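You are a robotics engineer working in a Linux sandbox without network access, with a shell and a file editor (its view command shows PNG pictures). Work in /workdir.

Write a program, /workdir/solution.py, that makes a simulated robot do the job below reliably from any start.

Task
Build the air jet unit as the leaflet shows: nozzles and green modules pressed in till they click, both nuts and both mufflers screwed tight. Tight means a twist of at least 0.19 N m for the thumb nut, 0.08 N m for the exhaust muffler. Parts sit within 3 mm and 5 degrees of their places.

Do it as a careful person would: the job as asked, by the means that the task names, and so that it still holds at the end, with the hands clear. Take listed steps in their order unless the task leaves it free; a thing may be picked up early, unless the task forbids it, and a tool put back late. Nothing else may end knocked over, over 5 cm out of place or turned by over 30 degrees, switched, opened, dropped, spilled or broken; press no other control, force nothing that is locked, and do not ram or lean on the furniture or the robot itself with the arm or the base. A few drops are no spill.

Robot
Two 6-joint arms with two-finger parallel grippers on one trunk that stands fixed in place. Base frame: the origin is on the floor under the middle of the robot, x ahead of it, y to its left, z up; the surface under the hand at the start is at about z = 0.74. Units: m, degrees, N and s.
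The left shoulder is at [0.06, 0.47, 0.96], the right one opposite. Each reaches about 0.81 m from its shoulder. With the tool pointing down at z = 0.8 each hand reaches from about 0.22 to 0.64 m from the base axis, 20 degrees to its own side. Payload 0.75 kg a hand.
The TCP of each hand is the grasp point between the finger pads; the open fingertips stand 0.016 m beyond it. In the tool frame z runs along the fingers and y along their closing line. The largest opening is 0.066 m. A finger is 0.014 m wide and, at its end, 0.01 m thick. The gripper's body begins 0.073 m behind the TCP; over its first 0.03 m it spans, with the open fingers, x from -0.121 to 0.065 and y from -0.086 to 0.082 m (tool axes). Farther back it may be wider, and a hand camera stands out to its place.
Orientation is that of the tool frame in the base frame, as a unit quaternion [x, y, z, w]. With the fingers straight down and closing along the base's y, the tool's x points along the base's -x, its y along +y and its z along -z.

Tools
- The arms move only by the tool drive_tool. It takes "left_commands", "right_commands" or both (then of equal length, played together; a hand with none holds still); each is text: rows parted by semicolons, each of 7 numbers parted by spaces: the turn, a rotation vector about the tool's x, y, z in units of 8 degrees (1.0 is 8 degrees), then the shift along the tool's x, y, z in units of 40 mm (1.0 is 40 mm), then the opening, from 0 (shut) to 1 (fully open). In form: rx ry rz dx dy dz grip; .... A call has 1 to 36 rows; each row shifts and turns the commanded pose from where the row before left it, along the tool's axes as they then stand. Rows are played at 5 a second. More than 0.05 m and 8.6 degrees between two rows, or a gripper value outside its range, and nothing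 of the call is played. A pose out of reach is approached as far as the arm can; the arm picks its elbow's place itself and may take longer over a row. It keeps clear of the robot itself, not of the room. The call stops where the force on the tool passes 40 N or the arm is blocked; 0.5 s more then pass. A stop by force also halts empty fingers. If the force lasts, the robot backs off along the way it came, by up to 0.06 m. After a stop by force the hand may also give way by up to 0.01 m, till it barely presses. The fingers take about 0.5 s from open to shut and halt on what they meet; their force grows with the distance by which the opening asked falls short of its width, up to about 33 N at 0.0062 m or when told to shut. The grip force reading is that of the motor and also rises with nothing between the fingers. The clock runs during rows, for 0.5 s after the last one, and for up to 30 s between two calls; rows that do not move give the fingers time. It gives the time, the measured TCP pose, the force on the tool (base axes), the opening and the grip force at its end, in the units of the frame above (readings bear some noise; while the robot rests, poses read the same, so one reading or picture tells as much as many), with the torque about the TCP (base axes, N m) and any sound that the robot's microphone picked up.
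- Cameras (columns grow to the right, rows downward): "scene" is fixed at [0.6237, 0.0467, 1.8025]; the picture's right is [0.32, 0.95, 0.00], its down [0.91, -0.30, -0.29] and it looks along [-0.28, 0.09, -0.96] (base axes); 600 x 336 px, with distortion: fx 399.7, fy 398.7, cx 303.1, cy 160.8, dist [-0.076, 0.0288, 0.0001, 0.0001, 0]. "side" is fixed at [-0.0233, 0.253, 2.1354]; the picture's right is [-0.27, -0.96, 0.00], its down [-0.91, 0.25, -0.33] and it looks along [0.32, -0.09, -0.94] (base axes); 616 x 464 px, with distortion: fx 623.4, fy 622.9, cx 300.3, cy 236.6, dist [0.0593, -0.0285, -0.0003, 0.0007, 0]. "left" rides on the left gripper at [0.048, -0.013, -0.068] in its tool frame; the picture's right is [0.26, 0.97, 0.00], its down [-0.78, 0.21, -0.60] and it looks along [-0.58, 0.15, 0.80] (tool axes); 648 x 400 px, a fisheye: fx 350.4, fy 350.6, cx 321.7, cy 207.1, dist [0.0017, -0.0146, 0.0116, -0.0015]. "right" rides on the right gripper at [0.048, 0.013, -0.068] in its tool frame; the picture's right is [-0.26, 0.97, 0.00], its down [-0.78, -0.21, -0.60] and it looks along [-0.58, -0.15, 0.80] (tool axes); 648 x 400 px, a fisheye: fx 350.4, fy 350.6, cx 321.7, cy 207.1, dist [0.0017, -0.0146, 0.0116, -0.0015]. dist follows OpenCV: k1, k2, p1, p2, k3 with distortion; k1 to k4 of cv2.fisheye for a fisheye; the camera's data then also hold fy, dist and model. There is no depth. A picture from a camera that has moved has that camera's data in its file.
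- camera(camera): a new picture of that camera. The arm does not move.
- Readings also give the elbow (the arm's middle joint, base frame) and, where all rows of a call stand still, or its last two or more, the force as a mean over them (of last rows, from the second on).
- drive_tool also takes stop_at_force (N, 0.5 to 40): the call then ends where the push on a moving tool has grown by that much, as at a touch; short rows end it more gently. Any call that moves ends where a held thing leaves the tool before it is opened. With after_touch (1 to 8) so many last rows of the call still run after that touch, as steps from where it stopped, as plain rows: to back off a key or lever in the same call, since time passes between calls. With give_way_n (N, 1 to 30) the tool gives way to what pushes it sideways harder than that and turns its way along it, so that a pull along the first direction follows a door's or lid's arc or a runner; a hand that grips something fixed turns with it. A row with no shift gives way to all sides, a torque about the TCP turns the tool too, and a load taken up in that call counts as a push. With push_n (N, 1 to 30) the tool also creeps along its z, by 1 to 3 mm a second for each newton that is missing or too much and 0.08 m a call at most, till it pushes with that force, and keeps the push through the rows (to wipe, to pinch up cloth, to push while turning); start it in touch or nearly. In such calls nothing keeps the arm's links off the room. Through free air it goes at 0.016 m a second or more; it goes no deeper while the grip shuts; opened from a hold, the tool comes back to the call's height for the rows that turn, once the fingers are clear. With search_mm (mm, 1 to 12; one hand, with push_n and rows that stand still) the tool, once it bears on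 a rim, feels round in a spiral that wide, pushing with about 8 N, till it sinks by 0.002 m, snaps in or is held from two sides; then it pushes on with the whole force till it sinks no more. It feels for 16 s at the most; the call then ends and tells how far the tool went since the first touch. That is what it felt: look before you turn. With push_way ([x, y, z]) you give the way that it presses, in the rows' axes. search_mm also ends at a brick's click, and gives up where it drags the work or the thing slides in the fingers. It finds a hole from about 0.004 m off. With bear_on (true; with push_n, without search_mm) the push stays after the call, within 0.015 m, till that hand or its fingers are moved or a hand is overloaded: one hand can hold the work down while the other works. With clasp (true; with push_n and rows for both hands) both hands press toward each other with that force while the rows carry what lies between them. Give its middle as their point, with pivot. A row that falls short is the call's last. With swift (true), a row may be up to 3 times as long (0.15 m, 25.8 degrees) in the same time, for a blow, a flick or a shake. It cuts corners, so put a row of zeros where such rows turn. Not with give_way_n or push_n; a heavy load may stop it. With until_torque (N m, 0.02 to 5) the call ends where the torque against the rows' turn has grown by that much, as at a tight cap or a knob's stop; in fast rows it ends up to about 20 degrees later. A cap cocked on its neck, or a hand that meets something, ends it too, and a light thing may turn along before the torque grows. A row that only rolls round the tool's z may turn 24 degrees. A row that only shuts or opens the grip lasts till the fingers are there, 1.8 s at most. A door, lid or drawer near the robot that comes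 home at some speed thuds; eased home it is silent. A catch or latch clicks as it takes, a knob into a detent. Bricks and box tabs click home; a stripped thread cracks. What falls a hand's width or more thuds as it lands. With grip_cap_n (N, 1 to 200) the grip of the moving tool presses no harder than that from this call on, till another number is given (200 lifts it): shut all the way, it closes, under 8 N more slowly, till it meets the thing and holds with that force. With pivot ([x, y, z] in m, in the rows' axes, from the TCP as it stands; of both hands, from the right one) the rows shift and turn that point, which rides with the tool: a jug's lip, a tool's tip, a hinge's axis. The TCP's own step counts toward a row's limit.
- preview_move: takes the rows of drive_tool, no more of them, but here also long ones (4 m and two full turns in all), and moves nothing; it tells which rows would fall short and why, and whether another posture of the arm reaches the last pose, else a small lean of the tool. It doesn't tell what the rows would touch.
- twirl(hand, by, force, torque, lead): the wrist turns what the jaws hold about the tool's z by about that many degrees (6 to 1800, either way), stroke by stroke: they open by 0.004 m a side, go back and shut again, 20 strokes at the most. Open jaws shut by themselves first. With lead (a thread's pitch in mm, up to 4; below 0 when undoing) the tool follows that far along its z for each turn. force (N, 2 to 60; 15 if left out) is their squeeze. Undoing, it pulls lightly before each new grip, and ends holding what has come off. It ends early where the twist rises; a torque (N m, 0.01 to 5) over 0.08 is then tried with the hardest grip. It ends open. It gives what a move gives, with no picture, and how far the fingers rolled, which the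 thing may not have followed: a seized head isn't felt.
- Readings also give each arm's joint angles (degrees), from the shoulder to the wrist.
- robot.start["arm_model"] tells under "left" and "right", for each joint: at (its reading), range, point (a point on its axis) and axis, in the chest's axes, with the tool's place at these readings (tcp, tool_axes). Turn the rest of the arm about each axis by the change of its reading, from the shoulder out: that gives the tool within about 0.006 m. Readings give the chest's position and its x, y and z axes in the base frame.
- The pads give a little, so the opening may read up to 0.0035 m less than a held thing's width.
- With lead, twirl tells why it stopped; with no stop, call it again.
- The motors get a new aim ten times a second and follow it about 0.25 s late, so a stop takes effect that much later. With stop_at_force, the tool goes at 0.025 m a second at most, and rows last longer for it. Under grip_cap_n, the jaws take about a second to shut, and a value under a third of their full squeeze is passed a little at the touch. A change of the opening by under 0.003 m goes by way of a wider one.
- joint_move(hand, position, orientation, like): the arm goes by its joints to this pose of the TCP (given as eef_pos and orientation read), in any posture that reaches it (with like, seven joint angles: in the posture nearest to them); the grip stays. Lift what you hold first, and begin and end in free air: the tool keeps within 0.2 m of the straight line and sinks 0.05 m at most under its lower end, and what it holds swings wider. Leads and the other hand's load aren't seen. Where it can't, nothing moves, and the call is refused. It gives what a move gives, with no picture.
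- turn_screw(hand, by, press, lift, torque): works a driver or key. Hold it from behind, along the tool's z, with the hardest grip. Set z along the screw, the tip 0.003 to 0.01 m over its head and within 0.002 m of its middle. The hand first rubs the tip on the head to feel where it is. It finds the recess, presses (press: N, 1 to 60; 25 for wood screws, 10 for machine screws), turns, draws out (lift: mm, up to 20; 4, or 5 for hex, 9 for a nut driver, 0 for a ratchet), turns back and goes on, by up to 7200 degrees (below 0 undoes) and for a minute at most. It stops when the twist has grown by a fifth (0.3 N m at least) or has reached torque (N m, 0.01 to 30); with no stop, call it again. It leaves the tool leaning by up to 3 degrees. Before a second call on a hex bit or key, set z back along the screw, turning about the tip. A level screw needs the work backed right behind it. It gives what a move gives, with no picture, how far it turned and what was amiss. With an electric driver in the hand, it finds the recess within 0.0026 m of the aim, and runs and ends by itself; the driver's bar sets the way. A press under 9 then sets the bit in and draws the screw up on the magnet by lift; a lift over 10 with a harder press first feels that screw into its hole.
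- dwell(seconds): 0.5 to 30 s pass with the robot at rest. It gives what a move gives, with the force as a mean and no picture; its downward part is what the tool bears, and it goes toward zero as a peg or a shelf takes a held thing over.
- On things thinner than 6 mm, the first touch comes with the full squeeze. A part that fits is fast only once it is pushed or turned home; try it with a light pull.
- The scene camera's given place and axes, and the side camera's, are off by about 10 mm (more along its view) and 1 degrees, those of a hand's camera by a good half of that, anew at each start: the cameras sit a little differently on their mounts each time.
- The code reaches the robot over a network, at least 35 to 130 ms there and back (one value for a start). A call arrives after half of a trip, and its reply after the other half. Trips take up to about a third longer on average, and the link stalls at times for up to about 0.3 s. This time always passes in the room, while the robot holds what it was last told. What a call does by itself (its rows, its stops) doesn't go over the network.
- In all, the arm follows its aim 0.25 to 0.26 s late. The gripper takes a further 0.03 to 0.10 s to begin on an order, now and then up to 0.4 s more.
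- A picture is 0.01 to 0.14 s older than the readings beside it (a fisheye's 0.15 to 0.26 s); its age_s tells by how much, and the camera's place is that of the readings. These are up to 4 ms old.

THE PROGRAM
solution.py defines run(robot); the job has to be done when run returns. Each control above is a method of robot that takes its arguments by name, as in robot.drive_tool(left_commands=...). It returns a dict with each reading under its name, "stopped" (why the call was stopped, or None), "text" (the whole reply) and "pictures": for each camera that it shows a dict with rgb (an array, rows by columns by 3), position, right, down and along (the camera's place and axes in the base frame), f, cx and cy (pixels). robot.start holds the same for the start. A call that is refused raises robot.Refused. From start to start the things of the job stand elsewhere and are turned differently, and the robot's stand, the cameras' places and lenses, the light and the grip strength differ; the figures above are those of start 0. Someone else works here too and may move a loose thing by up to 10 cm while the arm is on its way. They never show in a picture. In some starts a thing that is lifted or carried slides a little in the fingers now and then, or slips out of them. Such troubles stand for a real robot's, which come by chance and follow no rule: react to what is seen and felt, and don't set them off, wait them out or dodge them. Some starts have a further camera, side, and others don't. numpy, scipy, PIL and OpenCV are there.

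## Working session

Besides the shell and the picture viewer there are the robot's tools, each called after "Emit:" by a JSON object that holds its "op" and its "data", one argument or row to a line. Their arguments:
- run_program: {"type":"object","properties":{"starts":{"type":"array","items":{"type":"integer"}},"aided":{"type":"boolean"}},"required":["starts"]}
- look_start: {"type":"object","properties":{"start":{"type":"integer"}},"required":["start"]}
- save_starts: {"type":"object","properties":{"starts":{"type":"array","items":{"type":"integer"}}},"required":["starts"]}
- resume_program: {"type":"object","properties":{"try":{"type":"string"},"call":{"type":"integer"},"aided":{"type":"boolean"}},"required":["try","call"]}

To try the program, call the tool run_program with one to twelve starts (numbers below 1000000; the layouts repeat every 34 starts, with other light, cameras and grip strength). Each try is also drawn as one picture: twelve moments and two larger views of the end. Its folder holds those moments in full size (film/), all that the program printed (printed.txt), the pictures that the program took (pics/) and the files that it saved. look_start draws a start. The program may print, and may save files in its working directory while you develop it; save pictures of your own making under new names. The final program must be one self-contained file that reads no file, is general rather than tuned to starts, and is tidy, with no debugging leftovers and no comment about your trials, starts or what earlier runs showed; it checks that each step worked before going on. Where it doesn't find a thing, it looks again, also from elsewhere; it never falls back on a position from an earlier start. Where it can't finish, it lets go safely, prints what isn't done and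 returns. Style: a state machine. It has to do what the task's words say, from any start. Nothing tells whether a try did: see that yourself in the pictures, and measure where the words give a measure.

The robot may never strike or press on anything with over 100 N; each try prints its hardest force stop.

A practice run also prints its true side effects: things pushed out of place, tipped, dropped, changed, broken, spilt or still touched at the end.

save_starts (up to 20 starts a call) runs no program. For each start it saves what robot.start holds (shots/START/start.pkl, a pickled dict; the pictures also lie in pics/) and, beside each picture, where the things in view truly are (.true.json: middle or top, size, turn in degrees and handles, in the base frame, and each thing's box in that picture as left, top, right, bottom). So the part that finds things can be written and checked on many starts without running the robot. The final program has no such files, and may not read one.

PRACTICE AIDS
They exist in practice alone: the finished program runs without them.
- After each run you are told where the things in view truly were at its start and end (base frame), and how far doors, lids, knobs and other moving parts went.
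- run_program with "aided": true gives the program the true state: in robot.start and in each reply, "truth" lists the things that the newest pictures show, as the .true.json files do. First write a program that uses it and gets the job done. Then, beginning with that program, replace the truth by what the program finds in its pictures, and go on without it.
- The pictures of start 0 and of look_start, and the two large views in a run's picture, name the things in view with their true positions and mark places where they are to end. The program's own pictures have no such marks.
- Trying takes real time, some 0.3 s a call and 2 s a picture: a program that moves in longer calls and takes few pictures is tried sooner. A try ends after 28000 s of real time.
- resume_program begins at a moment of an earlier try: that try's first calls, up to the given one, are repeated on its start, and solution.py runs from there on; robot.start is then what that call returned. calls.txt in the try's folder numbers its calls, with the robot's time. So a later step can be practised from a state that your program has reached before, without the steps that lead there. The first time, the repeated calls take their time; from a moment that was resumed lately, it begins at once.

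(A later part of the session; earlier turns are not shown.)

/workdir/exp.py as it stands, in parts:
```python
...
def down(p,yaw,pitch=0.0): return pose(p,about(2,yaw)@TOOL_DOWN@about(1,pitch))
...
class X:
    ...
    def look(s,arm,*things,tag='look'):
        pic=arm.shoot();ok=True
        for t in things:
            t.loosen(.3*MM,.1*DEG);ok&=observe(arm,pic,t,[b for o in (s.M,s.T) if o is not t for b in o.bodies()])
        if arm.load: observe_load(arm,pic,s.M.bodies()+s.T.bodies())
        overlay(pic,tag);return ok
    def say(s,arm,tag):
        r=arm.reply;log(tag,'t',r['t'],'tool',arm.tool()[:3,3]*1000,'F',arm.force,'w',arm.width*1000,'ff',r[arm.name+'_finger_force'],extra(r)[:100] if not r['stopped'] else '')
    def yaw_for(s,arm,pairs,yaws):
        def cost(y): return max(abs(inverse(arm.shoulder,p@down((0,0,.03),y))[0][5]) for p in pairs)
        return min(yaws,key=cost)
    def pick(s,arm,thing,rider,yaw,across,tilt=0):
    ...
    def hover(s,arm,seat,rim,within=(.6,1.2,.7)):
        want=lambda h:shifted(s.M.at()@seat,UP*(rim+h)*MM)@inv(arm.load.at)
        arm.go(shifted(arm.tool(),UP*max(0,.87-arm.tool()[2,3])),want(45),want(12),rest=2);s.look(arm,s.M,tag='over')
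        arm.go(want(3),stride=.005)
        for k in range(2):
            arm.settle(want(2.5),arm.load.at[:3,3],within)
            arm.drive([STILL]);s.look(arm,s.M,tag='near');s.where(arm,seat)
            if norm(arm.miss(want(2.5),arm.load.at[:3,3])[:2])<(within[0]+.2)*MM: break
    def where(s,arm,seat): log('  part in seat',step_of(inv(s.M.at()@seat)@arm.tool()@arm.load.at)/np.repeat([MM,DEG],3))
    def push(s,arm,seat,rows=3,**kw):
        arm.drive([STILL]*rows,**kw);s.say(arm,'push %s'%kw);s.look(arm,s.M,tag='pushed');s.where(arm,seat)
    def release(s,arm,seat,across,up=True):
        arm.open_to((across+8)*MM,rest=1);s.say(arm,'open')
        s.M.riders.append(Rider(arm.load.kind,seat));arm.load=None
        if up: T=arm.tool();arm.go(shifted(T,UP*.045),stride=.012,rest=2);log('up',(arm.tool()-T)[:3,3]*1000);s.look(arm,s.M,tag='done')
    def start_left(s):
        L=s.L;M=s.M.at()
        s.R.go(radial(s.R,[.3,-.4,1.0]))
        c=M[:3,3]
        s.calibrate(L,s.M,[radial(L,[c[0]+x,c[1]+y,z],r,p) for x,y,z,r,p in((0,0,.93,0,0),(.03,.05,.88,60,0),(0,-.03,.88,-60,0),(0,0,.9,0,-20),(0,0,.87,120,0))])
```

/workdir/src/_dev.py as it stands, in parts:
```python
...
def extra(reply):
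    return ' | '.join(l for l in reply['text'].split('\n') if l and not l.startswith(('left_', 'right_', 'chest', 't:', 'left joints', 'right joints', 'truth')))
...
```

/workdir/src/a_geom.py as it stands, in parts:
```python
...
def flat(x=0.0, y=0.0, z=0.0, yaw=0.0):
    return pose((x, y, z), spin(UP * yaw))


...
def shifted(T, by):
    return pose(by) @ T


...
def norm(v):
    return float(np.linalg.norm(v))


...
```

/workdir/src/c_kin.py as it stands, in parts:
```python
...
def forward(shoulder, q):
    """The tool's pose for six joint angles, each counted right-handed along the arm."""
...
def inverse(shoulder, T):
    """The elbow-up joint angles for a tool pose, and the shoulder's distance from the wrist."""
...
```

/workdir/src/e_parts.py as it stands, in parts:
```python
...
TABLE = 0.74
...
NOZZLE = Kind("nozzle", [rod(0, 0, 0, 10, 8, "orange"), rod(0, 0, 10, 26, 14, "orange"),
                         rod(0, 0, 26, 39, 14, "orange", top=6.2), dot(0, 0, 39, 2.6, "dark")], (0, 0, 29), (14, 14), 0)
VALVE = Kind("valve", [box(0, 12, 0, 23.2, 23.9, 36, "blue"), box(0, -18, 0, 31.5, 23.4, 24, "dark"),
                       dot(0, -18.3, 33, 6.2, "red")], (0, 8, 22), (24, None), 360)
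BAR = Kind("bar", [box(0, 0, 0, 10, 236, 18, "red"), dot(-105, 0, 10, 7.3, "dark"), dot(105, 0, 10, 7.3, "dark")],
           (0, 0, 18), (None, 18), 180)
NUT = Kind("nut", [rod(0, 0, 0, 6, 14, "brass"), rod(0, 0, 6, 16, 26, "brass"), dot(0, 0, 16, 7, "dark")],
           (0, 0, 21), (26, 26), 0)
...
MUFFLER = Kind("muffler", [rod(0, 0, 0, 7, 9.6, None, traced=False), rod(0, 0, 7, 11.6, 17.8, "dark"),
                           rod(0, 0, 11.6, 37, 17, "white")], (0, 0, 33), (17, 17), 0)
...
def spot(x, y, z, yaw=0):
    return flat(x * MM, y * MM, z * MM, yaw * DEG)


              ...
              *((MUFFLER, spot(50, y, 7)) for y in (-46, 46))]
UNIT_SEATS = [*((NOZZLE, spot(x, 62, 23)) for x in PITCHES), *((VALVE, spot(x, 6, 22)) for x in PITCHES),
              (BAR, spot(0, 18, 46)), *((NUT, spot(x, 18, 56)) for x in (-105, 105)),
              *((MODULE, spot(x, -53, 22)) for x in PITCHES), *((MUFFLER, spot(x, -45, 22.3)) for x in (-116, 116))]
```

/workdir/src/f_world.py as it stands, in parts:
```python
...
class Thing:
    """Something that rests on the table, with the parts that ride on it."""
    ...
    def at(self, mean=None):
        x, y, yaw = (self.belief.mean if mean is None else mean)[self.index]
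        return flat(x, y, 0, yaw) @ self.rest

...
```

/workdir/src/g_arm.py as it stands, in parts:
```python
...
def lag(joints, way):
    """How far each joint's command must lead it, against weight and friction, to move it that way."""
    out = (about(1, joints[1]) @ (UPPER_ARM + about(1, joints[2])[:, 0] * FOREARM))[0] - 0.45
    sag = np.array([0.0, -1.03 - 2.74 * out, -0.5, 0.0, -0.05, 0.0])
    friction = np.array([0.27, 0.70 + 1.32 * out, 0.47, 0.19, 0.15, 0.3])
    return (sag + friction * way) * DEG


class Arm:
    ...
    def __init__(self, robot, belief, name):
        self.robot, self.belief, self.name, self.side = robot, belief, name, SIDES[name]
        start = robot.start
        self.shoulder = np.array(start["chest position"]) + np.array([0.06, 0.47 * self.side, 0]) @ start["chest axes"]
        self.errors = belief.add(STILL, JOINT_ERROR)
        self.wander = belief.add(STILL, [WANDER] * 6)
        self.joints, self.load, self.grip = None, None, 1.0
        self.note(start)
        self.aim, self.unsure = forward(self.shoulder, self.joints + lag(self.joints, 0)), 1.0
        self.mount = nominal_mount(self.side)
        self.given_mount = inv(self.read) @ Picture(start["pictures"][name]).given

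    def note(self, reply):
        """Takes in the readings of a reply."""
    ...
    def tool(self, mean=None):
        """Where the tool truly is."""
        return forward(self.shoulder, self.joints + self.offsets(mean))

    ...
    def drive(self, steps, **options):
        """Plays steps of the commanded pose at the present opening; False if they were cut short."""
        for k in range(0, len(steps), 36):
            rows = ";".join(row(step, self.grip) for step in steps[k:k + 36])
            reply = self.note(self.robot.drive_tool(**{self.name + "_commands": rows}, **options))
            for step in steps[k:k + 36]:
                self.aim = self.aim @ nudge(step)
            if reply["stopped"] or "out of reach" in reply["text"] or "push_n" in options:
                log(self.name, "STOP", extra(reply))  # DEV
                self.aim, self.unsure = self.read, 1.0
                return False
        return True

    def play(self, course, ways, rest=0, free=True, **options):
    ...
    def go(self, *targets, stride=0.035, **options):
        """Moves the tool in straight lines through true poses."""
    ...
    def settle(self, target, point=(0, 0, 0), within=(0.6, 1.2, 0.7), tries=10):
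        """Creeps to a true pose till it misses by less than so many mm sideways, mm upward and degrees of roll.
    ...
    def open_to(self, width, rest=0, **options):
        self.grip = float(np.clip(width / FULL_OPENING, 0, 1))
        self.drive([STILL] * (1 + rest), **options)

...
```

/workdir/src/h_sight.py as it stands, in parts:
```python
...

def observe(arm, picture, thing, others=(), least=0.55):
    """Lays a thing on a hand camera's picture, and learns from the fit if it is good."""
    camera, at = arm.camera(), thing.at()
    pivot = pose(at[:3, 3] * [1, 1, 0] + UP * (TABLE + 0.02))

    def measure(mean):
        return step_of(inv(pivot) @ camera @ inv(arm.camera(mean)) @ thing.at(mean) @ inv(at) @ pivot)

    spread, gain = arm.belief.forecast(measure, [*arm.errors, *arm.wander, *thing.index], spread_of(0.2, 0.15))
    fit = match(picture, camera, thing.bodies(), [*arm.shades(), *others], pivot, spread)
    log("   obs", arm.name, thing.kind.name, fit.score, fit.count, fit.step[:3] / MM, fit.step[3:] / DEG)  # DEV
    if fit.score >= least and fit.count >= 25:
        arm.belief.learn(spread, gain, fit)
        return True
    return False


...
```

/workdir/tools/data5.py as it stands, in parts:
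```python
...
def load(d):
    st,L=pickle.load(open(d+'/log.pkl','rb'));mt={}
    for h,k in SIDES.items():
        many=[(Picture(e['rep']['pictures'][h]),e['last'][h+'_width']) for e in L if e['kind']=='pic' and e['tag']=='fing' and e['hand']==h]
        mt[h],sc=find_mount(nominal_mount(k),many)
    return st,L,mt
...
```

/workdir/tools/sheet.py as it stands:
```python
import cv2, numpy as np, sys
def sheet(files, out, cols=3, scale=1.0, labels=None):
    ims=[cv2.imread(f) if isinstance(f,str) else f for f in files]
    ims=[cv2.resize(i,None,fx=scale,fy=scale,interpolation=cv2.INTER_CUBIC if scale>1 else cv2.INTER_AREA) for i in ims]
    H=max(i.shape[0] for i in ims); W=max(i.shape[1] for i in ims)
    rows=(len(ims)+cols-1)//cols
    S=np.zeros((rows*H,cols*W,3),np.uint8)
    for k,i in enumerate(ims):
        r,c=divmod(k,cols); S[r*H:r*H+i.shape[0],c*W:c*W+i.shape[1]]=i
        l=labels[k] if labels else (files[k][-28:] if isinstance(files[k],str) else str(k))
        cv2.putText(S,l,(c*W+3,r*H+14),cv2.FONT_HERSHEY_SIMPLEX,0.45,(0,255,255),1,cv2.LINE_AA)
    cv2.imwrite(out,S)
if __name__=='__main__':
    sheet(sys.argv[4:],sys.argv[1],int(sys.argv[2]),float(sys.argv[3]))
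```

Emit:
{"op": "run_program", "data": {
  "starts": [2],
  "aided": true
}}

```text
start 2: the program ran to its end; ended at 297 s after 173 calls; force stops 0; side effects: jet bar is still touched; picture: runs/010_start2/film.png
truly, at the start (base frame, m): valve manifold middle [0.443, 0.278, 0.773], turned 164.0 degrees; solenoid valve middle [0.254, 0.305, 0.756], turned -16.0 degrees; solenoid valve middle [0.27, 0.462, 0.756], turned 111.0 degrees; solenoid valve middle [0.5, 0.497, 0.756], turned -12.0 degrees; solenoid valve middle [0.344, 0.44, 0.756], turned -158.0 degrees; clamp bar middle [0.429, 0.629, 0.745], turned -140.0 degrees; driver module middle [0.309, 0.033, 0.764], turned -89.0 degrees; air nozzle middle [0.364, 0.034, 0.763], turned -179.0 degrees; driver module middle [0.31, -0.013, 0.764], turned -89.0 degrees; air nozzle middle [0.365, -0.012, 0.763], turned -179.0 degrees; driver module middle [0.311, -0.059, 0.764], turned -89.0 degrees; air nozzle middle [0.366, -0.058, 0.763], turned -179.0 degrees; driver module middle [0.312, -0.105, 0.764], turned -89.0 degrees; air nozzle middle [0.367, -0.104, 0.763], turned -179.0 degrees; thumb nut middle [0.423, 0.44, 0.748], turned -129.0 degrees; exhaust muffler middle [0.415, 0.012, 0.765], turned -179.0 degrees
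truly, at the end (base frame, m): valve manifold middle [0.443, 0.278, 0.773], turned 164.0 degrees; solenoid valve middle [0.503, 0.258, 0.777], turned 163.0 degrees; solenoid valve middle [0.463, 0.269, 0.777], turned 164.0 degrees; solenoid valve middle [0.422, 0.281, 0.777], turned 163.0 degrees; solenoid valve middle [0.382, 0.292, 0.777], turned 164.0 degrees; clamp bar middle [0.438, 0.262, 0.806], turned 165.0 degrees; driver module middle [0.309, 0.033, 0.764], turned -89.0 degrees; air nozzle middle [0.448, 0.215, 0.783], turned -16.0 degrees; driver module middle [0.31, -0.013, 0.764], turned -89.0 degrees; air nozzle middle [0.407, 0.226, 0.783], turned -15.0 degrees; driver module middle [0.311, -0.059, 0.764], turned -89.0 degrees; air nozzle middle [0.366, -0.058, 0.763], turned -179.0 degrees; driver module middle [0.312, -0.105, 0.764], turned -89.0 degrees; air nozzle middle [0.367, -0.104, 0.763], turned -179.0 degrees; thumb nut middle [0.423, 0.44, 0.748], turned -129.0 degrees; exhaust muffler middle [0.414, 0.012, 0.765], turned -179.0 degrees
tled 1 [0.4  0.02 0.76] [ 0.04 -0.31  0.01]
   obs left manifold 0.46 157 [-0.49  0.11  0.33] [0.12 0.05 0.05]
   load valve 0.6 95 [-0.18  0.06  0.19] [ 0.13 -0.22 -0.05] [0.19 0.09 0.27 0.26 0.27 0.16]
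  part in seat [ 0.73  0.93  8.21  0.45 -0.53  0.08]
   settled 2 [ 0.06 -0.24  0.57] [ 0.2  -0.51 -0.03]
   obs left manifold 0.45 162 [-0.5  -0.15  0.13] [0.09 0.05 0.11]
   load valve 0.63 105 [-0.23  0.08  0.31] [ 0.18 -0.27 -0.03] [0.23 0.1  0.31 0.28 0.31 0.16]
  part in seat [ 1.04  0.38  7.84  0.6  -0.85  0.08]
left STOP the left tool went since the first touch: [0.0, -0.0001, -0.0004]
push {'push_n': 8, 'search_mm': 3} t 258.9 tool [383.23 285.91 782.06] F [-9.2  0.2 11.5] w 23.6 ff 29.1 the left tool went since the first touch: [0.0, -0.0001, -0.0004]
   obs left manifold 0.42 153 [-0.29 -0.13  0.57] [ 0.11 -0.02 -0.08]
   load valve 0.62 105 [-0.27  0.07 -0.03] [ 0.47  0.81 -0.48] [0.24 0.11 0.31 0.3  0.3  0.17]
  part in seat [ 0.17  1.25 -0.94 -0.05 -1.26 -0.03]
open t 260.5 tool [387.96 291.32 780.11] F [-0.9  0.5  1.7] w 31.8 ff 0.1 
up [ 8.01  3.68 45.86]
   obs left manifold 0.62 520 [-0.71  0.78  0.18] [-0.01 -0.03  0.02]
   obs left bar 1.0 168 [ 6.35 -2.88 -1.04] [-0.03  0.05 -1.62]
   settled 0 [ 0.19 -0.84 -1.15] [ 0.08 -0.12 -0.04]
shut t 271.9 tool [434.95 628.2  759.21] F [-2.3 -0.8  2.5] w 17.2 ff 29.5 
lift [ 0.03  0.06 11.67]
lifted t 275.1 tool [435.27 627.67 810.54] F [-0.1  0.  -3.6] w 17.2 ff 28.7 
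   load bar 0.99 155 [0.02 0.31 2.45] [-1.16 -1.08  0.41] [1.41 0.25 0.45 0.73 0.35 0.11]
   obs left manifold 0.71 285 [ 0.06 -0.34 -0.07] [-0.11  0.02  0.12]
   load bar 1.0 155 [-0.36 -0.23 -1.45] [ 0.87  0.77 -0.24] [1.37 0.26 0.41 0.7  0.35 0.12]
   settled 8 [-0.3   0.18 -0.99] [-0.42  0.36 -0.08]
   obs left manifold 0.73 306 [-0.01 -0.52  0.07] [-0.1  -0.01  0.01]
   load bar 0.97 149 [-0.14 -0.01 -0.16] [ 0.1   0.12 -0.03] [1.38 0.25 0.42 0.72 0.35 0.12]
  part in seat [-0.32 -0.24 25.69 -0.4   0.12  0.04]
left STOP the left tool went since the first touch: [-0.0036, 0.0002, -0.0063] | stopped in row 3 (left hand): it sank and bears again, or is held from two sides; the commanded pose is now the measured one
push {'push_n': 8, 'search_mm': 3} t 297.2 tool [440.96 262.63 820.08] F [ 0.9 -1.7  3. ] w 17.2 ff 29.0 
   obs left manifold 0.59 282 [-0.08  0.15  0.12] [-0.1  -0.05  0.  ]
   load bar 0.81 122 [-0.23 -0.16 -1.27] [0.54 0.64 1.01] [1.44 0.26 0.45 0.76 0.44 0.14]
  part in seat [-0.27  1.98 15.41  0.56  0.72 -0.86]
```

```bash
cd /workdir && grep -v "obs left man" runs/010_start2/printed.txt | cut -c1-150 | sed -e 's/\] \[[0-9. ]*\]$/]/' | head -105; cd runs/010_start2; python3 ../../tools/sheet.py ../../v/a.png 4 0.7 $(ls o*.jpg | tail -n 16)
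```

```text
mount left 0.89 [-2.57 -0.23 -5.02  0.3   0.55  0.16]
offsets [-2.16 -0.3   0.65  4.16 -2.42  0.88]
offsets [-2.19 -0.17  0.46  4.29 -2.41  1.06]
   obs left tray 0.91 330 [-1.8  -1.09  2.03] [-0.09 -0.03 -1.19]
   settled 1 [-0.19  0.31 -0.74] [ 0.53 -0.06  0.16]
shut t 34.8 tool [365.45  32.3  773.65] F [-4.1  3.8  0.8] w 13.0 ff 29.0 
lift [ 0.7  -0.82 11.09]
lifted t 38.0 tool [366.55  30.87 823.05] F [ 0.2 -0.5 -1.8] w 12.9 ff 28.8 
   load nozzle 0.89 40 [ 0.08  0.15 -0.32] [-0.31 -1.03  0.02]
   load nozzle 0.76 35 [ 0.29 -0.02 -0.27] [-0.35 -0.09 -0.01]
   settled 1 [ 0.09  0.52 -0.18]
   load nozzle 0.81 39 [ 0.19 -0.07 -0.22] [ 0.02  0.06 -0.01]
  part in seat [ 0.19  0.1  12.85  0.02  0.16  0.02]
left STOP the left tool went since the first touch: [-0.0003, -0.0002, -0.0063] | heard: snap | stopped in row 3 (left hand): it sank and bears again,
push {'push_n': 20, 'search_mm': 3} t 54.7 tool [450.87 214.93 792.33] F [-1.4  0.1  3.9] w 12.5 ff 28.9 
   load nozzle 0.88 30 [ 0.47 -0.08 -0.39] [ 0.25  0.78 -0.02]
  part in seat [0.06 0.28 1.14 0.41 0.9  0.19]
open t 56.1 tool [450.49 214.23 792.42] F [ 0.7 -0.5  0. ] w 21.7 ff 0.1 
up [ 4.14 -2.24 54.89]
   obs left tray 0.89 336 [ 0.57 -0.53  1.49] [ 0.08 -0.09  0.05]
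   settled 1 [-0.13  1.16 -1.33] [ 0.07 -0.01  0.19]
shut t 67.9 tool [365.8  -12.89 774.28] F [-1.1  1.5  0.5] w 12.7 ff 29.0 
lift [ 0.05 -0.1  10.07]
lifted t 71.2 tool [366.38 -12.72 822.44] F [ 0.6 -1.7 -2.9] w 12.8 ff 29.2 
   load nozzle 0.88 36 [ 0.17  0.17 -0.54] [-0.42 -0.91  0.  ]
   load nozzle 0.89 39 [ 0.3   0.01 -0.28] [-0.36  0.06 -0.  ]
   settled 7 [-0.07 -0.32  1.11] [-0.2   0.02 -0.  ]
   load nozzle 0.84 42 [ 0.18 -0.07 -0.21] [ 0.08 -0.01  0.  ]
  part in seat [-0.12 -0.65 12.08 -0.24  0.09 -0.03]
left STOP the left tool went since the first touch: [-0.0027, 0.0015, -0.0097] | heard: snap | stopped in row 3 (left hand): it sank and bears again, 
push {'push_n': 20, 'search_mm': 3} t 95.3 tool [410.43 225.96 792.51] F [-0.3  0.7  0.8] w 12.7 ff 29.0 
   load nozzle 0.95 37 [ 0.41 -0.06 -0.22] [ 0.17  0.61 -0.01]
  part in seat [ 0.15  0.13  0.81  0.83  2.   -0.01]
open t 96.7 tool [411.28 226.07 792.98] F [ 1.4 -1.3 -0.1] w 21.8 ff 0.0 
up [ 3.96 -2.12 52.39]
   obs left valve 0.83 167 [5.15 0.82 0.33] [-0.    0.03 -0.69]
   settled 1 [ 0.44 -0.04  0.53] [-0.12 -0.03 -0.19]
shut t 109.0 tool [259.43 314.17 761.09] F [1.6 0.1 8.6] w 23.5 ff 29.2 
lift [-1.46  1.08 10.28]
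lifted t 112.2 tool [261.54 314.27 812.96] F [ 1.1 -1.2 -3.5] w 23.5 ff 28.9 
   load valve 0.8 132 [ 0.32 -0.22 -1.17] [ 0.17  0.49 -0.42]
   load valve 0.73 91 [-0.    0.02  0.05] [ 0.2   0.2  -0.09]
   unsettled [-0.63  0.51  0.4 ]
   load valve 0.72 89 [-0.01 -0.01 -0.03] [0.08 0.07 0.  ]
  part in seat [-0.72  0.05  8.38  0.22  0.24  0.  ]
left STOP the left tool went since the first touch: [-0.0042, 0.0015, -0.0063] | stopped in row 3 (left hand): it sank and bears again, or is held fro
push {'push_n': 8, 'search_mm': 3} t 139.5 tool [503.59 245.88 782.2 ] F [-0.2 -0.3  2.8] w 23.5 ff 29.0 
   load valve 0.69 77 [-0.05 -0.01  0.04] [0.1  0.24 0.08]
  part in seat [ 0.04  0.44  0.14  0.47  1.74 -0.21]
open t 140.9 tool [502.85 245.94 782.07] F [ 0.6 -0.2  0.2] w 31.4 ff 0.0 
up [ 4.5  -1.43 55.37]
   obs left valve 0.99 149 [ 5.38 -0.55 -0.45] [ 0.01  0.11 -1.37]
   settled 1 [ 1.11 -0.39  0.17] [-0.03 -0.16 -0.16]
shut t 150.5 tool [265.93 459.42 761.83] F [0.8 0.5 0.9] w 23.4 ff 28.6 
lift [-0.56  0.73 11.84]
lifted t 153.7 tool [265.49 459.74 811.02] F [-0.1  0.  -4.8] w 23.4 ff 29.0 
   load valve 0.86 144 [ 0.47 -0.17 -0.96] [-0.15  0.47  0.3 ]
   load valve 0.75 94 [-0.03  0.   -0.13] [ 0.4   0.18 -0.2 ]
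   settled 1 [ 0.02  0.36 -0.83] [-0.21  0.15 -0.07]
   load valve 0.71 90 [-0.02 -0.01 -0.05] [0.19 0.13 0.02]
  part in seat [ 0.23 -0.08  9.63 -0.06  0.28  0.14]
left STOP the left tool went since the first touch: [0.0003, 0.001, -0.0003]
push {'push_n': 8, 'search_mm': 3} t 178.8 tool [464.18 257.89 782.83] F [-9.3 -1.5  9.9] w 23.4 ff 29.3 the left tool went since the first touch: [0.
   load valve 0.75 83 [ 0.05 -0.03 -0.07] [-0.02  0.27 -0.29]
  part in seat [-0.76 -0.32 -0.02  0.84  0.47 -0.4 ]
open t 180.3 tool [468.37 265.42 778.56] F [-4.   0.1  1.8] w 31.5 ff 0.2 
up [10.85  9.32 45.73]
   obs left valve 0.87 118 [ 6.32 -2.86 -0.68] [-0.06  0.03 -0.73]
   settled 3 [ 0.45 -0.19 -0.64] [ 0.63 -0.27  0.03]
shut t 191.2 tool [508.22 503.61 762.59] F [-2.7 -0.1  1. ] w 23.7 ff 28.4 
lift [-1.14  0.93  9.42]
lifted t 194.4 tool [511.07 503.56 811.91] F [ 2.2 -1.1 -3.1] w 23.7 ff 28.5 
   load valve 0.79 136 [0.06 0.2  0.13] [ 1.04  0.25 -0.3 ]
   load valve 0.67 114 [-0.03 -0.02 -0.11] [-0.09  0.14 -0.03]
   settled 2 [-0.21  0.31 -0.26] [ 0.3  -0.13  0.26]
   load valve 0.6 97 [-0.24  0.09  0.32] [ 0.2  -0.34  0.01]
  part in seat [ 0.29  0.95  8.68  0.76 -0.38 -0.17]
   settled 2 [-0.21  0.35  0.47] [ 0.43 -0.4  -0.04]
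   load valve 0.6 99 [-0.21  0.09  0.31] [ 0.17 -0.32  0.01]
  part in seat [ 0.16  0.51  8.02  0.94 -0.6   0.09]
left STOP the left tool went since the first touch: [-0.0016, 0.0016, -0.0068] | stopped in row 3 (left hand): it sank and bears again, or is held fro
push {'push_n': 8, 'search_mm': 3} t 218.1 tool [422.87 272.18 784.06] F [-0.2  0.5  1.9] w 23.7 ff 28.9 
   load valve 0.66 93 [-0.37  0.07 -0.01] [0.11 0.94 0.23]
  part in seat [ 0.61  0.04 -1.22  0.04 -0.88 -0.72]
open t 219.8 tool [423.72 272.   783.9 ] F [ 0.4 -0.4  0.1] w 31.7 ff 0.0 
up [ 3.42 -2.1  52.79]
   obs left valve 0.74 148 [3.49 0.5  0.25] [-0.03 -0.04 -1.54]
   settled 1 [0.61 0.39 0.66] [ 0.25 -0.19  0.11]
shut t 228.4 tool [348.62 432.56 761.06] F [ 1.6 -1.   4.2] w 23.6 ff 28.9 
lift [ 0.1   0.22 11.19]
lifted t 231.6 tool [348.53 431.9  811.61] F [-0.6  0.  -4.6] w 23.6 ff 28.8 
   load valve 0.8 140 [-1.04  0.03 -0.17] [0.54 0.62 0.55]
   load valve 0.62 100 [ 0.    0.04 -0.04] [ 0.09  0.04 -0.05]
   settled 1 [0.4  0.02 0.76] [ 0.04 -0.31  0.01]
   load valve 0.6 95 [-0.18  0.06  0.19] [ 0.13 -0.22 -0.05]
  part in seat [ 0.73  0.93  8.21  0.45 -0.53  0.08]
   settled 2 [ 0.06 -0.24  0.57] [ 0.2  -0.51 -0.03]
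   load valve 0.63 105 [-0.23  0.08  0.31] [ 0.18 -0.27 -0.03]
  part in seat [ 1.04  0.38  7.84  0.6  -0.85  0.08]
left STOP the left tool went since the first touch: [0.0, -0.0001, -0.0004]
push {'push_n': 8, 'search_mm': 3} t 258.9 tool [383.23 285.91 782.06] F [-9.2  0.2 11.5] w 23.6 ff 29.1 the left tool went since the first touch: [0.
   load valve 0.62 105 [-0.27  0.07 -0.03] [ 0.47  0.81 -0.48]
  part in seat [ 0.17  1.25 -0.94 -0.05 -1.26 -0.03]
open t 260.5 tool [387.96 291.32 780.11] F [-0.9  0.5  1.7] w 31.8 ff 0.1 
up [ 8.01  3.68 45.86]
```

View /workdir/v/a.png

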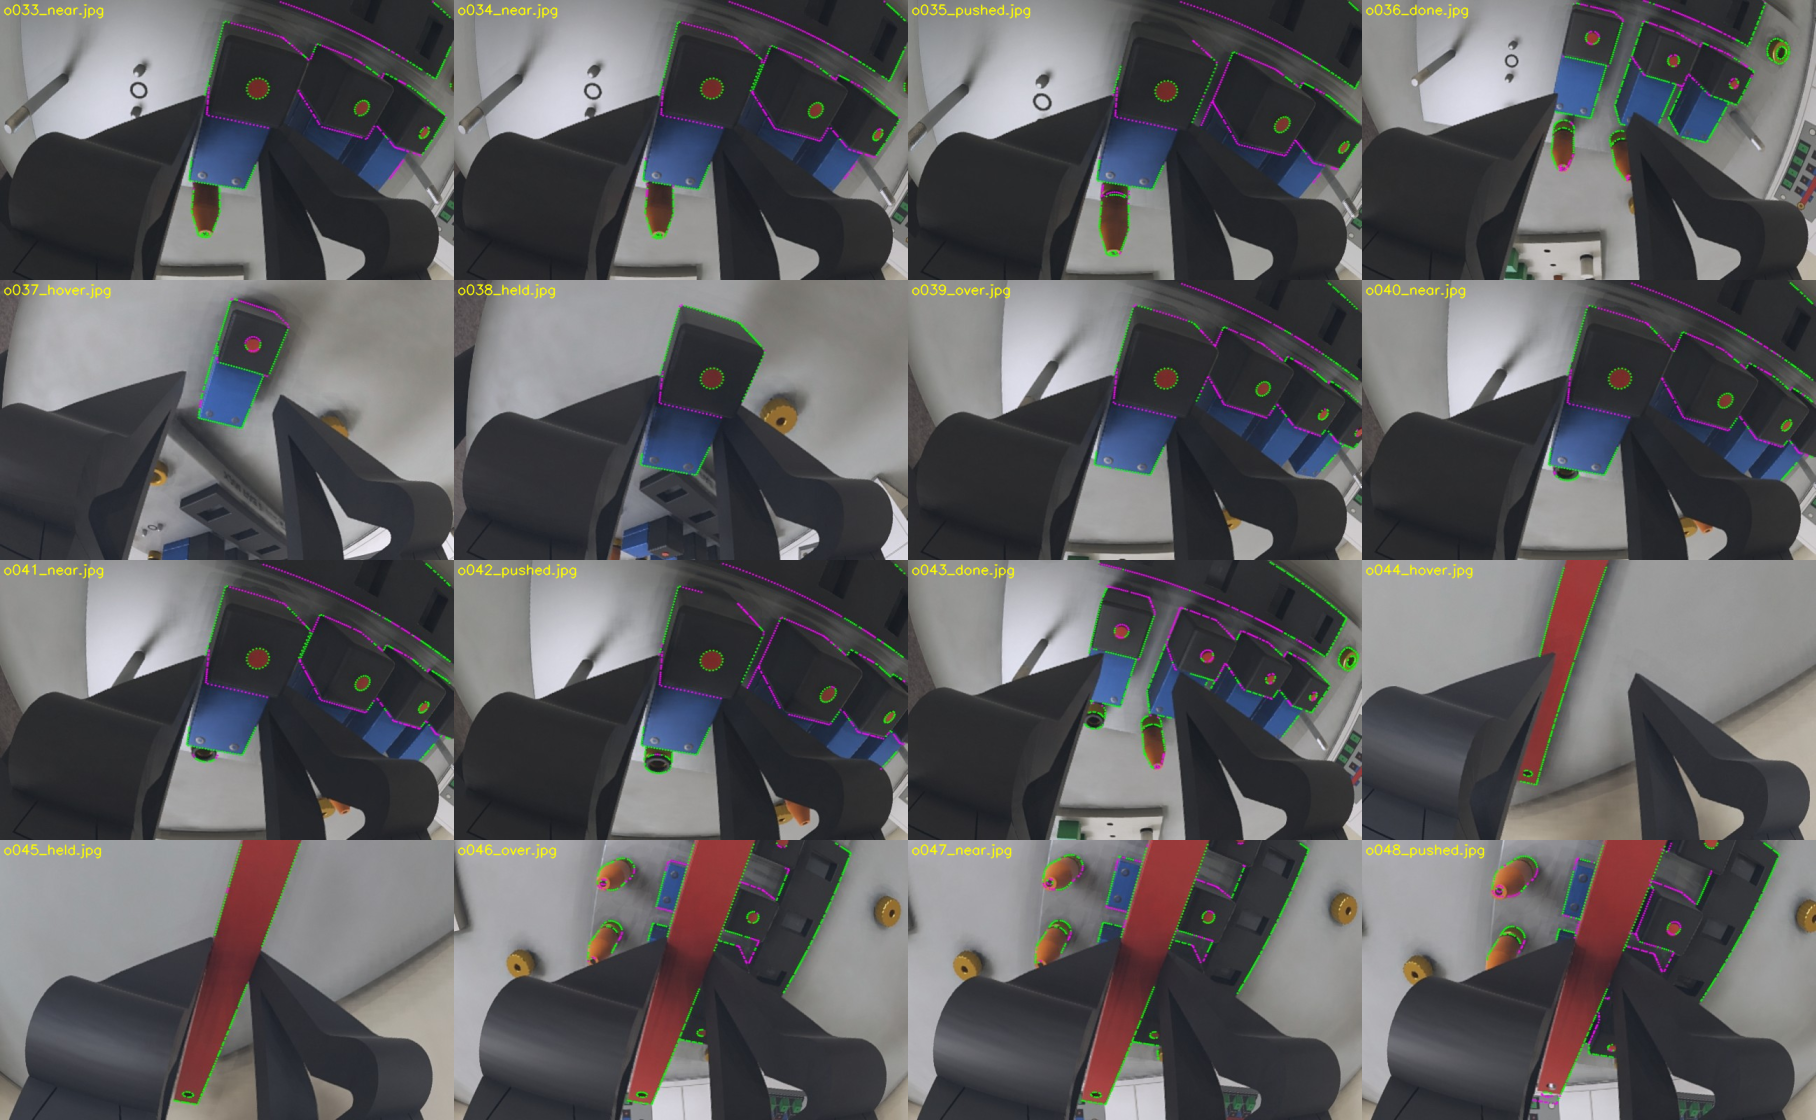

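```bash
cd /workdir && python3 - <<'E'
s=open('src/g_arm.py').read()
s=s.replace('''                self.aim, self.unsure = self.read, 1.0
                return False
        return True
''','''                self.forget_aim()
                return False
        return True

    def forget_aim(self):
        """After a stop the robot holds the pose that it has got to."""
        self.aim, self.unsure = forward(self.shoulder, self.joints + lag(self.joints, 0)), 1.0
''')
s=s.replace("        self.aim, self.unsure = forward(self.shoulder, self.joints + lag(self.joints, 0)), 1.0\n        self.mount","        self.forget_aim()\n        self.mount")
open('src/g_arm.py','w').write(s)
s=open('src/e_parts.py').read()
s=s.replace("spot(x, 6, 22)","spot(x, 6, 21.5)")
open('src/e_parts.py','w').write(s)
s=open('src/h_sight.py').read()
s=s.replace("least=0.55","least=0.4")
open('src/h_sight.py','w').write(s)
E
cat > solution.py <<'E'
import sys; sys.path.insert(0,'/workdir')
from exp import *
def run(robot):
    s=X(robot);L=s.L;s.start_left()
    near=lambda k:min((r for r in s.T.riders if r.kind is k),key=lambda r:norm((s.T.at()@r.at)[:3,3]-L.shoulder))
    def sink(seat,depth,stride=.003):
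        T=shifted(s.M.at()@seat,-UP*depth*MM)@inv(L.load.at);L.go(T,stride=stride,free=False,rest=2);s.say(L,'sunk');s.look(L,s.M,tag='sunk');s.where(L,seat)
        return (inv(s.M.at()@seat)@L.tool()@L.load.at)[2,3]
    def relax():
        L.drive([np.r_[0,0,.003,0,0,0]]*3,stop_at_force=1);s.say(L,'relax')
    def twirl(**kw):
        L.note(robot.twirl(hand='left',**kw));s.say(L,'twirl');log(extra(L.reply));L.grip=min(1,L.width/.066);L.forget_aim()
    def stage(kind,across,yaw):
        p=np.array([.27,.6,TABLE]);a=math.atan2(p[1]-.47,p[0]-.06);spot_=flat(*p,a-yaw)
        want=lambda h:shifted(spot_,UP*h*MM)@inv(L.load.at)
        L.go(shifted(L.tool(),UP*max(0,.87-L.tool()[2,3])),want(100),want(10));L.settle(want(4),within=(1,1,1));L.go(want(-2),stride=.002,free=False,rest=1);s.say(L,'down');log('z',(L.tool()@L.load.at)[2,3]*1000)
        L.open_to((across+10)*MM,rest=1);L.load=None;T=L.tool();L.go(shifted(T,UP*.05),stride=.012,rest=2)
        t=Thing(s.b,kind,spot_,2*MM,2*DEG);s.look(L,t,tag='staged');return t
    for v,(k,seat) in zip([t for t in s.loose if t.kind is VALVE],UNIT_SEATS[4:8:3]):
        yaw=s.yaw_for(L,[v.at(),s.M.at()@seat],[90*DEG,-90*DEG])
        s.pick(L,v,None,yaw,24);s.hover(L,seat,6)
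        if sink(seat,3)>1.5*MM: s.push(L,seat,push_n=8,search_mm=3)
        if not L.reply['stopped']: relax()
        s.release(L,seat,24)
    v=[t for t in s.loose if t.kind is BAR][0];seat=UNIT_SEATS[8][1]
    yaw,flip=min(((y,f) for y in (0,math.pi) for f in (0,math.pi)),key=lambda a:max(abs(inverse(L.shoulder,p@down((0,0,.03),a[0]))[0][5]) for p in (v.at(),s.M.at()@seat@flat(yaw=a[1]))))
    seat=seat@flat(yaw=flip)
    s.pick(L,v,None,yaw,18);s.hover(L,seat,22,(.5,1.2,.2))
    if sink(seat,-14)>18*MM: s.push(L,seat,push_n=6,search_mm=2)
    sink(seat,2)
    s.release(L,seat,18)
    v=[t for t in s.loose if t.kind is NUT][0];seat=UNIT_SEATS[9][1]
    yaw=s.yaw_for(L,[v.at(),s.M.at()@seat],np.arange(8)*45*DEG)
    s.pick(L,v,None,yaw,26);s.hover(L,seat,11)
    if sink(seat,-4)>9*MM: s.push(L,seat,push_n=6,search_mm=2)
    for k in range(3):
        twirl(by=1800,lead=1.0,torque=.25,force=15);s.look(L,s.M,tag='twirled');s.where(L,seat)
        if 'twist' in extra(L.reply): break
    s.release(L,seat,26)
    r=near(MUFFLER);seat=UNIT_SEATS[15][1];yaw=s.yaw_for(L,[s.T.at()@r.at],np.arange(8)*45*DEG)
    s.pick(L,s.T,r,yaw,17);t=stage(MUFFLER,17,yaw)
    yaw=s.yaw_for(L,[t.at(),s.M.at()@seat],np.arange(8)*45*DEG)
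    s.pick(L,t,None,yaw,17);s.hover(L,seat,7)
    if sink(seat,0)>6*MM: s.push(L,seat,push_n=6,search_mm=2)
    for k in range(3):
        twirl(by=1800,lead=1.0,torque=.12,force=15);s.look(L,s.M,tag='twirled');s.where(L,seat)
        if 'twist' in extra(L.reply): break
    s.release(L,seat,17)
    r=near(NOZZLE);yaw=s.yaw_for(L,[s.T.at()@r.at],np.arange(8)*45*DEG)
    s.pick(L,s.T,r,yaw,14);t=stage(NOZZLE,14,yaw)
E
```

```text
(no output)
```

Emit:
{"op": "run_program", "data": {
  "starts": [2,31],
  "aided": true
}}

```text
start 2: the program ran to its end; ended at 584 s after 176 calls; force stops 0; side effects: none; picture: runs/011_start2/film.png
truly, at the start (base frame, m): valve manifold middle [0.443, 0.278, 0.773], turned 164.0 degrees; solenoid valve middle [0.254, 0.305, 0.756], turned -16.0 degrees; solenoid valve middle [0.27, 0.462, 0.756], turned 111.0 degrees; solenoid valve middle [0.5, 0.497, 0.756], turned -12.0 degrees; solenoid valve middle [0.344, 0.44, 0.756], turned -158.0 degrees; clamp bar middle [0.429, 0.629, 0.745], turned -140.0 degrees; driver module middle [0.309, 0.033, 0.764], turned -89.0 degrees; air nozzle middle [0.364, 0.034, 0.763], turned -179.0 degrees; driver module middle [0.31, -0.013, 0.764], turned -89.0 degrees; air nozzle middle [0.365, -0.012, 0.763], turned -179.0 degrees; driver module middle [0.311, -0.059, 0.764], turned -89.0 degrees; air nozzle middle [0.366, -0.058, 0.763], turned -179.0 degrees; driver module middle [0.312, -0.105, 0.764], turned -89.0 degrees; air nozzle middle [0.367, -0.104, 0.763], turned -179.0 degrees; thumb nut middle [0.423, 0.44, 0.748], turned -129.0 degrees; exhaust muffler middle [0.415, 0.012, 0.765], turned -179.0 degrees
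truly, at the end (base frame, m): valve manifold middle [0.442, 0.278, 0.773], turned 164.0 degrees; solenoid valve middle [0.501, 0.257, 0.777], turned 165.0 degrees; solenoid valve middle [0.38, 0.292, 0.777], turned 163.0 degrees; solenoid valve middle [0.5, 0.497, 0.756], turned -12.0 degrees; solenoid valve middle [0.344, 0.44, 0.756], turned -158.0 degrees; clamp bar middle [0.437, 0.263, 0.79], turned 164.0 degrees; driver module middle [0.308, 0.033, 0.764], turned -89.0 degrees; air nozzle middle [0.264, 0.6, 0.759], turned -103.0 degrees; driver module middle [0.31, -0.013, 0.764], turned -89.0 degrees; air nozzle middle [0.365, -0.012, 0.763], turned -179.0 degrees; driver module middle [0.311, -0.059, 0.764], turned -89.0 degrees; air nozzle middle [0.366, -0.058, 0.763], turned -179.0 degrees; driver module middle [0.312, -0.105, 0.764], turned -89.0 degrees; air nozzle middle [0.367, -0.104, 0.763], turned -179.0 degrees; thumb nut middle [0.538, 0.233, 0.805], turned -128.0 degrees; exhaust muffler middle [0.566, 0.291, 0.781], turned -15.0 degrees
old 0.67 179 [-1.5  -0.48  0.29] [ 0.02  0.06 -0.17]
   load muffler 1.0 28 [ 0.07 -0.01 -0.02] [0.01 0.22 0.01] [0.74 0.3  1.23 0.8  1.59 0.99]
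   settled 6 [ 0.16 -0.49 -0.86] [-0.04  0.14  0.07]
   obs left manifold 0.69 181 [-0.55 -0.29  0.21] [-0.02 -0.04 -0.11]
   load muffler 1.0 27 [ 0.01 -0.01 -0.11] [-0.01  0.1   0.01] [0.75 0.3  1.22 0.8  1.62 0.99]
  part in seat [-0.03 -1.22 11.51  0.04  0.21  0.03]
   settled 2 [ 0.11 -0.11 -0.29] [ 0.01 -0.07  0.  ]
   obs left manifold 0.68 177 [ 0.05 -0.2   0.05] [-0.06 -0.03 -0.05]
   load muffler 1.0 30 [-0.01 -0.02 -0.1 ] [0.04 0.18 0.01] [0.74 0.3  1.22 0.79 1.57 0.99]
  part in seat [ 0.23 -0.19  9.7   0.2  -0.18 -0.01]
sunk t 440.9 tool [569.77 289.51 798.23] F [0.2 0.3 8.2] w 15.6 ff 29.7 
   obs left manifold 0.66 172 [-0.46  0.13  0.05] [-0.02  0.02 -0.01]
   load muffler 0.94 33 [-0.1  -0.03 -0.24] [ 0.14  0.85 -0.  ] [0.74 0.3  1.22 0.79 1.57 0.99]
  part in seat [ 0.19  0.25  3.45  0.76 -0.51 -0.03]
twirl t 505.4 tool [569.43 289.63 801.49] F [-0.7  0.6  0.6] w 45.9 ff 0.0 fingers rolled: 561.0 | strokes: 7
fingers rolled: 561.0 | strokes: 7
   obs left manifold 0.53 219 [ 0.13 -0.44 -0.39] [ 0.06  0.1  -0.01]
   load muffler 1.0 47 [2.45 0.16 1.39] [-0.39  0.37  0.01] [0.71 0.29 1.15 0.74 1.53 0.99]
  part in seat [ -1.38  -1.37   5.74   1.49   1.47 163.13]
twirl t 558.7 tool [570.23 288.85 804.1 ] F [-1.3  1.4 -0.3] w 45.9 ff 0.0 
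fingers rolled: 544.0 | strokes: 5 | stopped: the twist at the wrist rose to the torque asked for
   obs left manifold 0.43 148 [-0.32 -0.06 -0.64] [0.03 0.11 0.03]
   load muffler 0.89 41 [ 0.85 -0.41  1.66] [ 0.92 -0.7  -0.14] [0.73 0.3  1.24 0.75 1.63 0.99]
  part in seat [   0.33   -3.04    7.16    0.33   -2.14 -140.36]
open t 560.2 tool [570.39 288.75 804.94] F [-2.4 -0.4  1.3] w 25.2 ff 0.0 
up [-0.39  0.24 43.01]
   obs left manifold 0.41 170 [0.2 0.3 0.2] [ 0.01 -0.02  0.01]
   obs left tray 0.78 223 [ 0.03 -0.19  2.11] [-0.15  0.03 -0.21]
   settled 1 [-0.51 -0.05 -0.72] [-0.06 -0.51 -0.07]
shut t 569.5 tool [364.73  36.64 774.34] F [-3.4  4.7  1. ] w 13.3 ff 28.7 
lift [-0.04 -0.6  12.  ]
lifted t 572.8 tool [364.65  36.3  824.57] F [ 1.3 -1.3 -1.9] w 13.3 ff 28.6 
   load nozzle 0.88 46 [-0.59  0.14 -1.27] [-0.16 -0.7  -0.03] [0.67 0.21 0.82 0.47 0.65 1.  ]
   settled 1 [-0.53  0.83  0.21] [0.08 0.11 0.18]
down t 580.7 tool [268.95 598.84 768.34] F [-3.3 -2.7 11.1] w 13.3 ff 28.7 
z 739.25
   obs left nozzle 1.0 51 [-1.16 -1.35 -0.22] [-0.05  0.07  0.02]

start 31: the program ran to its end; ended at 503 s after 178 calls; force stops 0; side effects: none; picture: runs/011_start31/film.png
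truly, at the start (base frame, m): valve manifold middle [0.351, 0.303, 0.773], turned 84.0 degrees; solenoid valve middle [0.466, 0.509, 0.756], turned -176.0 degrees; solenoid valve middle [0.485, 0.618, 0.756], turned 50.0 degrees; solenoid valve middle [0.297, 0.512, 0.756], turned -60.0 degrees; solenoid valve middle [0.52, 0.266, 0.756], turned 177.0 degrees; clamp bar middle [0.469, 0.32, 0.745], turned -88.0 degrees; driver module middle [0.275, 0.007, 0.764], turned -77.0 degrees; air nozzle middle [0.329, 0.019, 0.763], turned -167.0 degrees; driver module middle [0.285, -0.038, 0.764], turned -77.0 degrees; air nozzle middle [0.339, -0.026, 0.763], turned -167.0 degrees; driver module middle [0.295, -0.083, 0.764], turned -77.0 degrees; air nozzle middle [0.349, -0.071, 0.763], turned -167.0 degrees; driver module middle [0.305, -0.128, 0.764], turned -77.0 degrees; air nozzle middle [0.359, -0.116, 0.763], turned -167.0 degrees; thumb nut middle [0.471, 0.085, 0.748], turned -179.0 degrees; exhaust muffler middle [0.382, 0.008, 0.765], turned -167.0 degrees
truly, at the end (base frame, m): valve manifold middle [0.345, 0.302, 0.773], turned 82.0 degrees; solenoid valve middle [0.333, 0.241, 0.777], turned 82.0 degrees; solenoid valve middle [0.351, 0.364, 0.777], turned 81.0 degrees; solenoid valve middle [0.297, 0.512, 0.756], turned -60.0 degrees; solenoid valve middle [0.52, 0.266, 0.756], turned 177.0 degrees; clamp bar middle [0.33, 0.304, 0.79], turned -98.0 degrees; driver module middle [0.275, 0.007, 0.764], turned -77.0 degrees; air nozzle middle [0.27, 0.601, 0.759], turned -58.0 degrees; driver module middle [0.285, -0.038, 0.764], turned -77.0 degrees; air nozzle middle [0.339, -0.026, 0.763], turned -167.0 degrees; driver module middle [0.295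, -0.083, 0.764], turned -77.0 degrees; air nozzle middle [0.349, -0.071, 0.763], turned -167.0 degrees; driver module middle [0.305, -0.128, 0.764], turned -77.0 degrees; air nozzle middle [0.359, -0.116, 0.763], turned -167.0 degrees; thumb nut middle [0.314, 0.2, 0.807], turned 1.0 degrees; exhaust muffler middle [0.375, 0.18, 0.781], turned -98.0 degrees
unsettled [ 0.09 -1.5  -0.15] [-0.43 -0.43 -0.38]
   obs left manifold 0.66 273 [-0.31 -0.95  0.81] [-0.3  -0.14  0.11]
   load muffler 1.0 39 [-0.02 -0.01  0.07] [ 0.02 -0.06  0.01] [0.69 0.27 1.32 0.74 1.39 0.98]
  part in seat [ 2.21  0.11  8.44  0.59 -0.59  0.23]
sunk t 276.1 tool [389.39 183.23 796.64] F [2.4 0.3 5.8] w 15.8 ff 32.2 
   obs left manifold 0.59 213 [-0.08 -0.42  0.46] [-0.21 -0.16 -0.04]
   load muffler 0.95 36 [-0.13  0.   -0.03] [-0.    0.53  0.01] [0.69 0.28 1.34 0.76 1.43 0.99]
  part in seat [ 0.64 -0.86  1.    0.78 -0.21  0.28]
twirl t 339.7 tool [387.44 179.44 793.99] F [ 1.4 -1.3 -1.3] w 65.9 ff 0.0 fingers rolled: 282.0 | strokes: 4
fingers rolled: 282.0 | strokes: 4
   obs left manifold 0.55 149 [ 0.76 -0.23 -0.8 ] [ 0.05  0.   -0.26]
   load muffler 0.82 40 [-0.19 -1.11  0.3 ] [ 2.56  0.2  -0.06] [0.7  0.29 1.27 0.73 1.45 0.99]
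  part in seat [  -0.54    0.55   -0.87    3.13   -2.3  -167.33]
twirl t 421.5 tool [379.8  180.91 793.97] F [-1.  -0.3  1.4] w 65.8 ff 0.1 
stopped: the force on the tool changed by as much as was asked; the commanded pose is now the measured one | fingers rolled: 399.0 | strokes: 4
   obs left manifold 0.06 8 [ 0.04 -0.72  0.1 ] [-0.05 -0.04 -0.03]
   load muffler 0.88 38 [-1.31  0.58 -0.74] [-1.29 -0.86 -0.  ] [0.71 0.28 1.22 0.7  1.6  0.99]
  part in seat [  -3.06   10.43   -0.49    1.33    0.23 -114.74]
twirl t 478.0 tool [377.5  173.82 795.05] F [-0.9  0.3  0.1] w 65.9 ff 0.1 
fingers rolled: 359.0 | strokes: 4 | stopped: the twist at the wrist rose to the torque asked for
   obs left manifold 0.0 0 [0. 0. 0.] [-0. -0.  0.]
   load muffler 0.0 0 [-0.08  0.01 -0.03] [-0.01 -0.05 -0.  ] [1.35 0.4  1.48 0.99 1.96 1.  ]
  part in seat [-11.82  10.66   0.52   1.11   0.77 -61.82]
open t 479.4 tool [378.59 173.3  794.95] F [ 0.2 -0.7  0.6] w 25.3 ff 0.1 
up [-0.28  0.6  44.63]
   obs left manifold 0.0 0 [-0.  0. -0.] [0. 0. 0.]
   obs left tray 0.9 319 [-0.24 -0.17  1.2 ] [-0.08 -0.08 -0.08]
   settled 0 [-1.03 -0.41  0.16] [-0.18  0.09 -0.08]
shut t 486.5 tool [328.22  19.94 772.29] F [-0.2  1.2  1.3] w 13.1 ff 32.0 
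lift [0.83 0.16 9.79]
lifted t 489.7 tool [328.95  18.92 824.39] F [ 1.2 -2.6 -2.3] w 13.0 ff 32.5 
   load nozzle 0.82 36 [-0.23  0.12 -0.78] [-0.36 -0.36 -0.02] [0.68 0.14 0.96 0.53 0.75 1.  ]
   settled 1 [-0.72 -0.46  0.7 ] [-0.15  0.32 -0.38]
down t 498.6 tool [269.72 600.91 767.61] F [-3.1 -1.5 12.5] w 13.0 ff 32.2 
z 740.1
   obs left nozzle 1.0 56 [0.21 0.69 0.12] [0.   0.   0.04]
```

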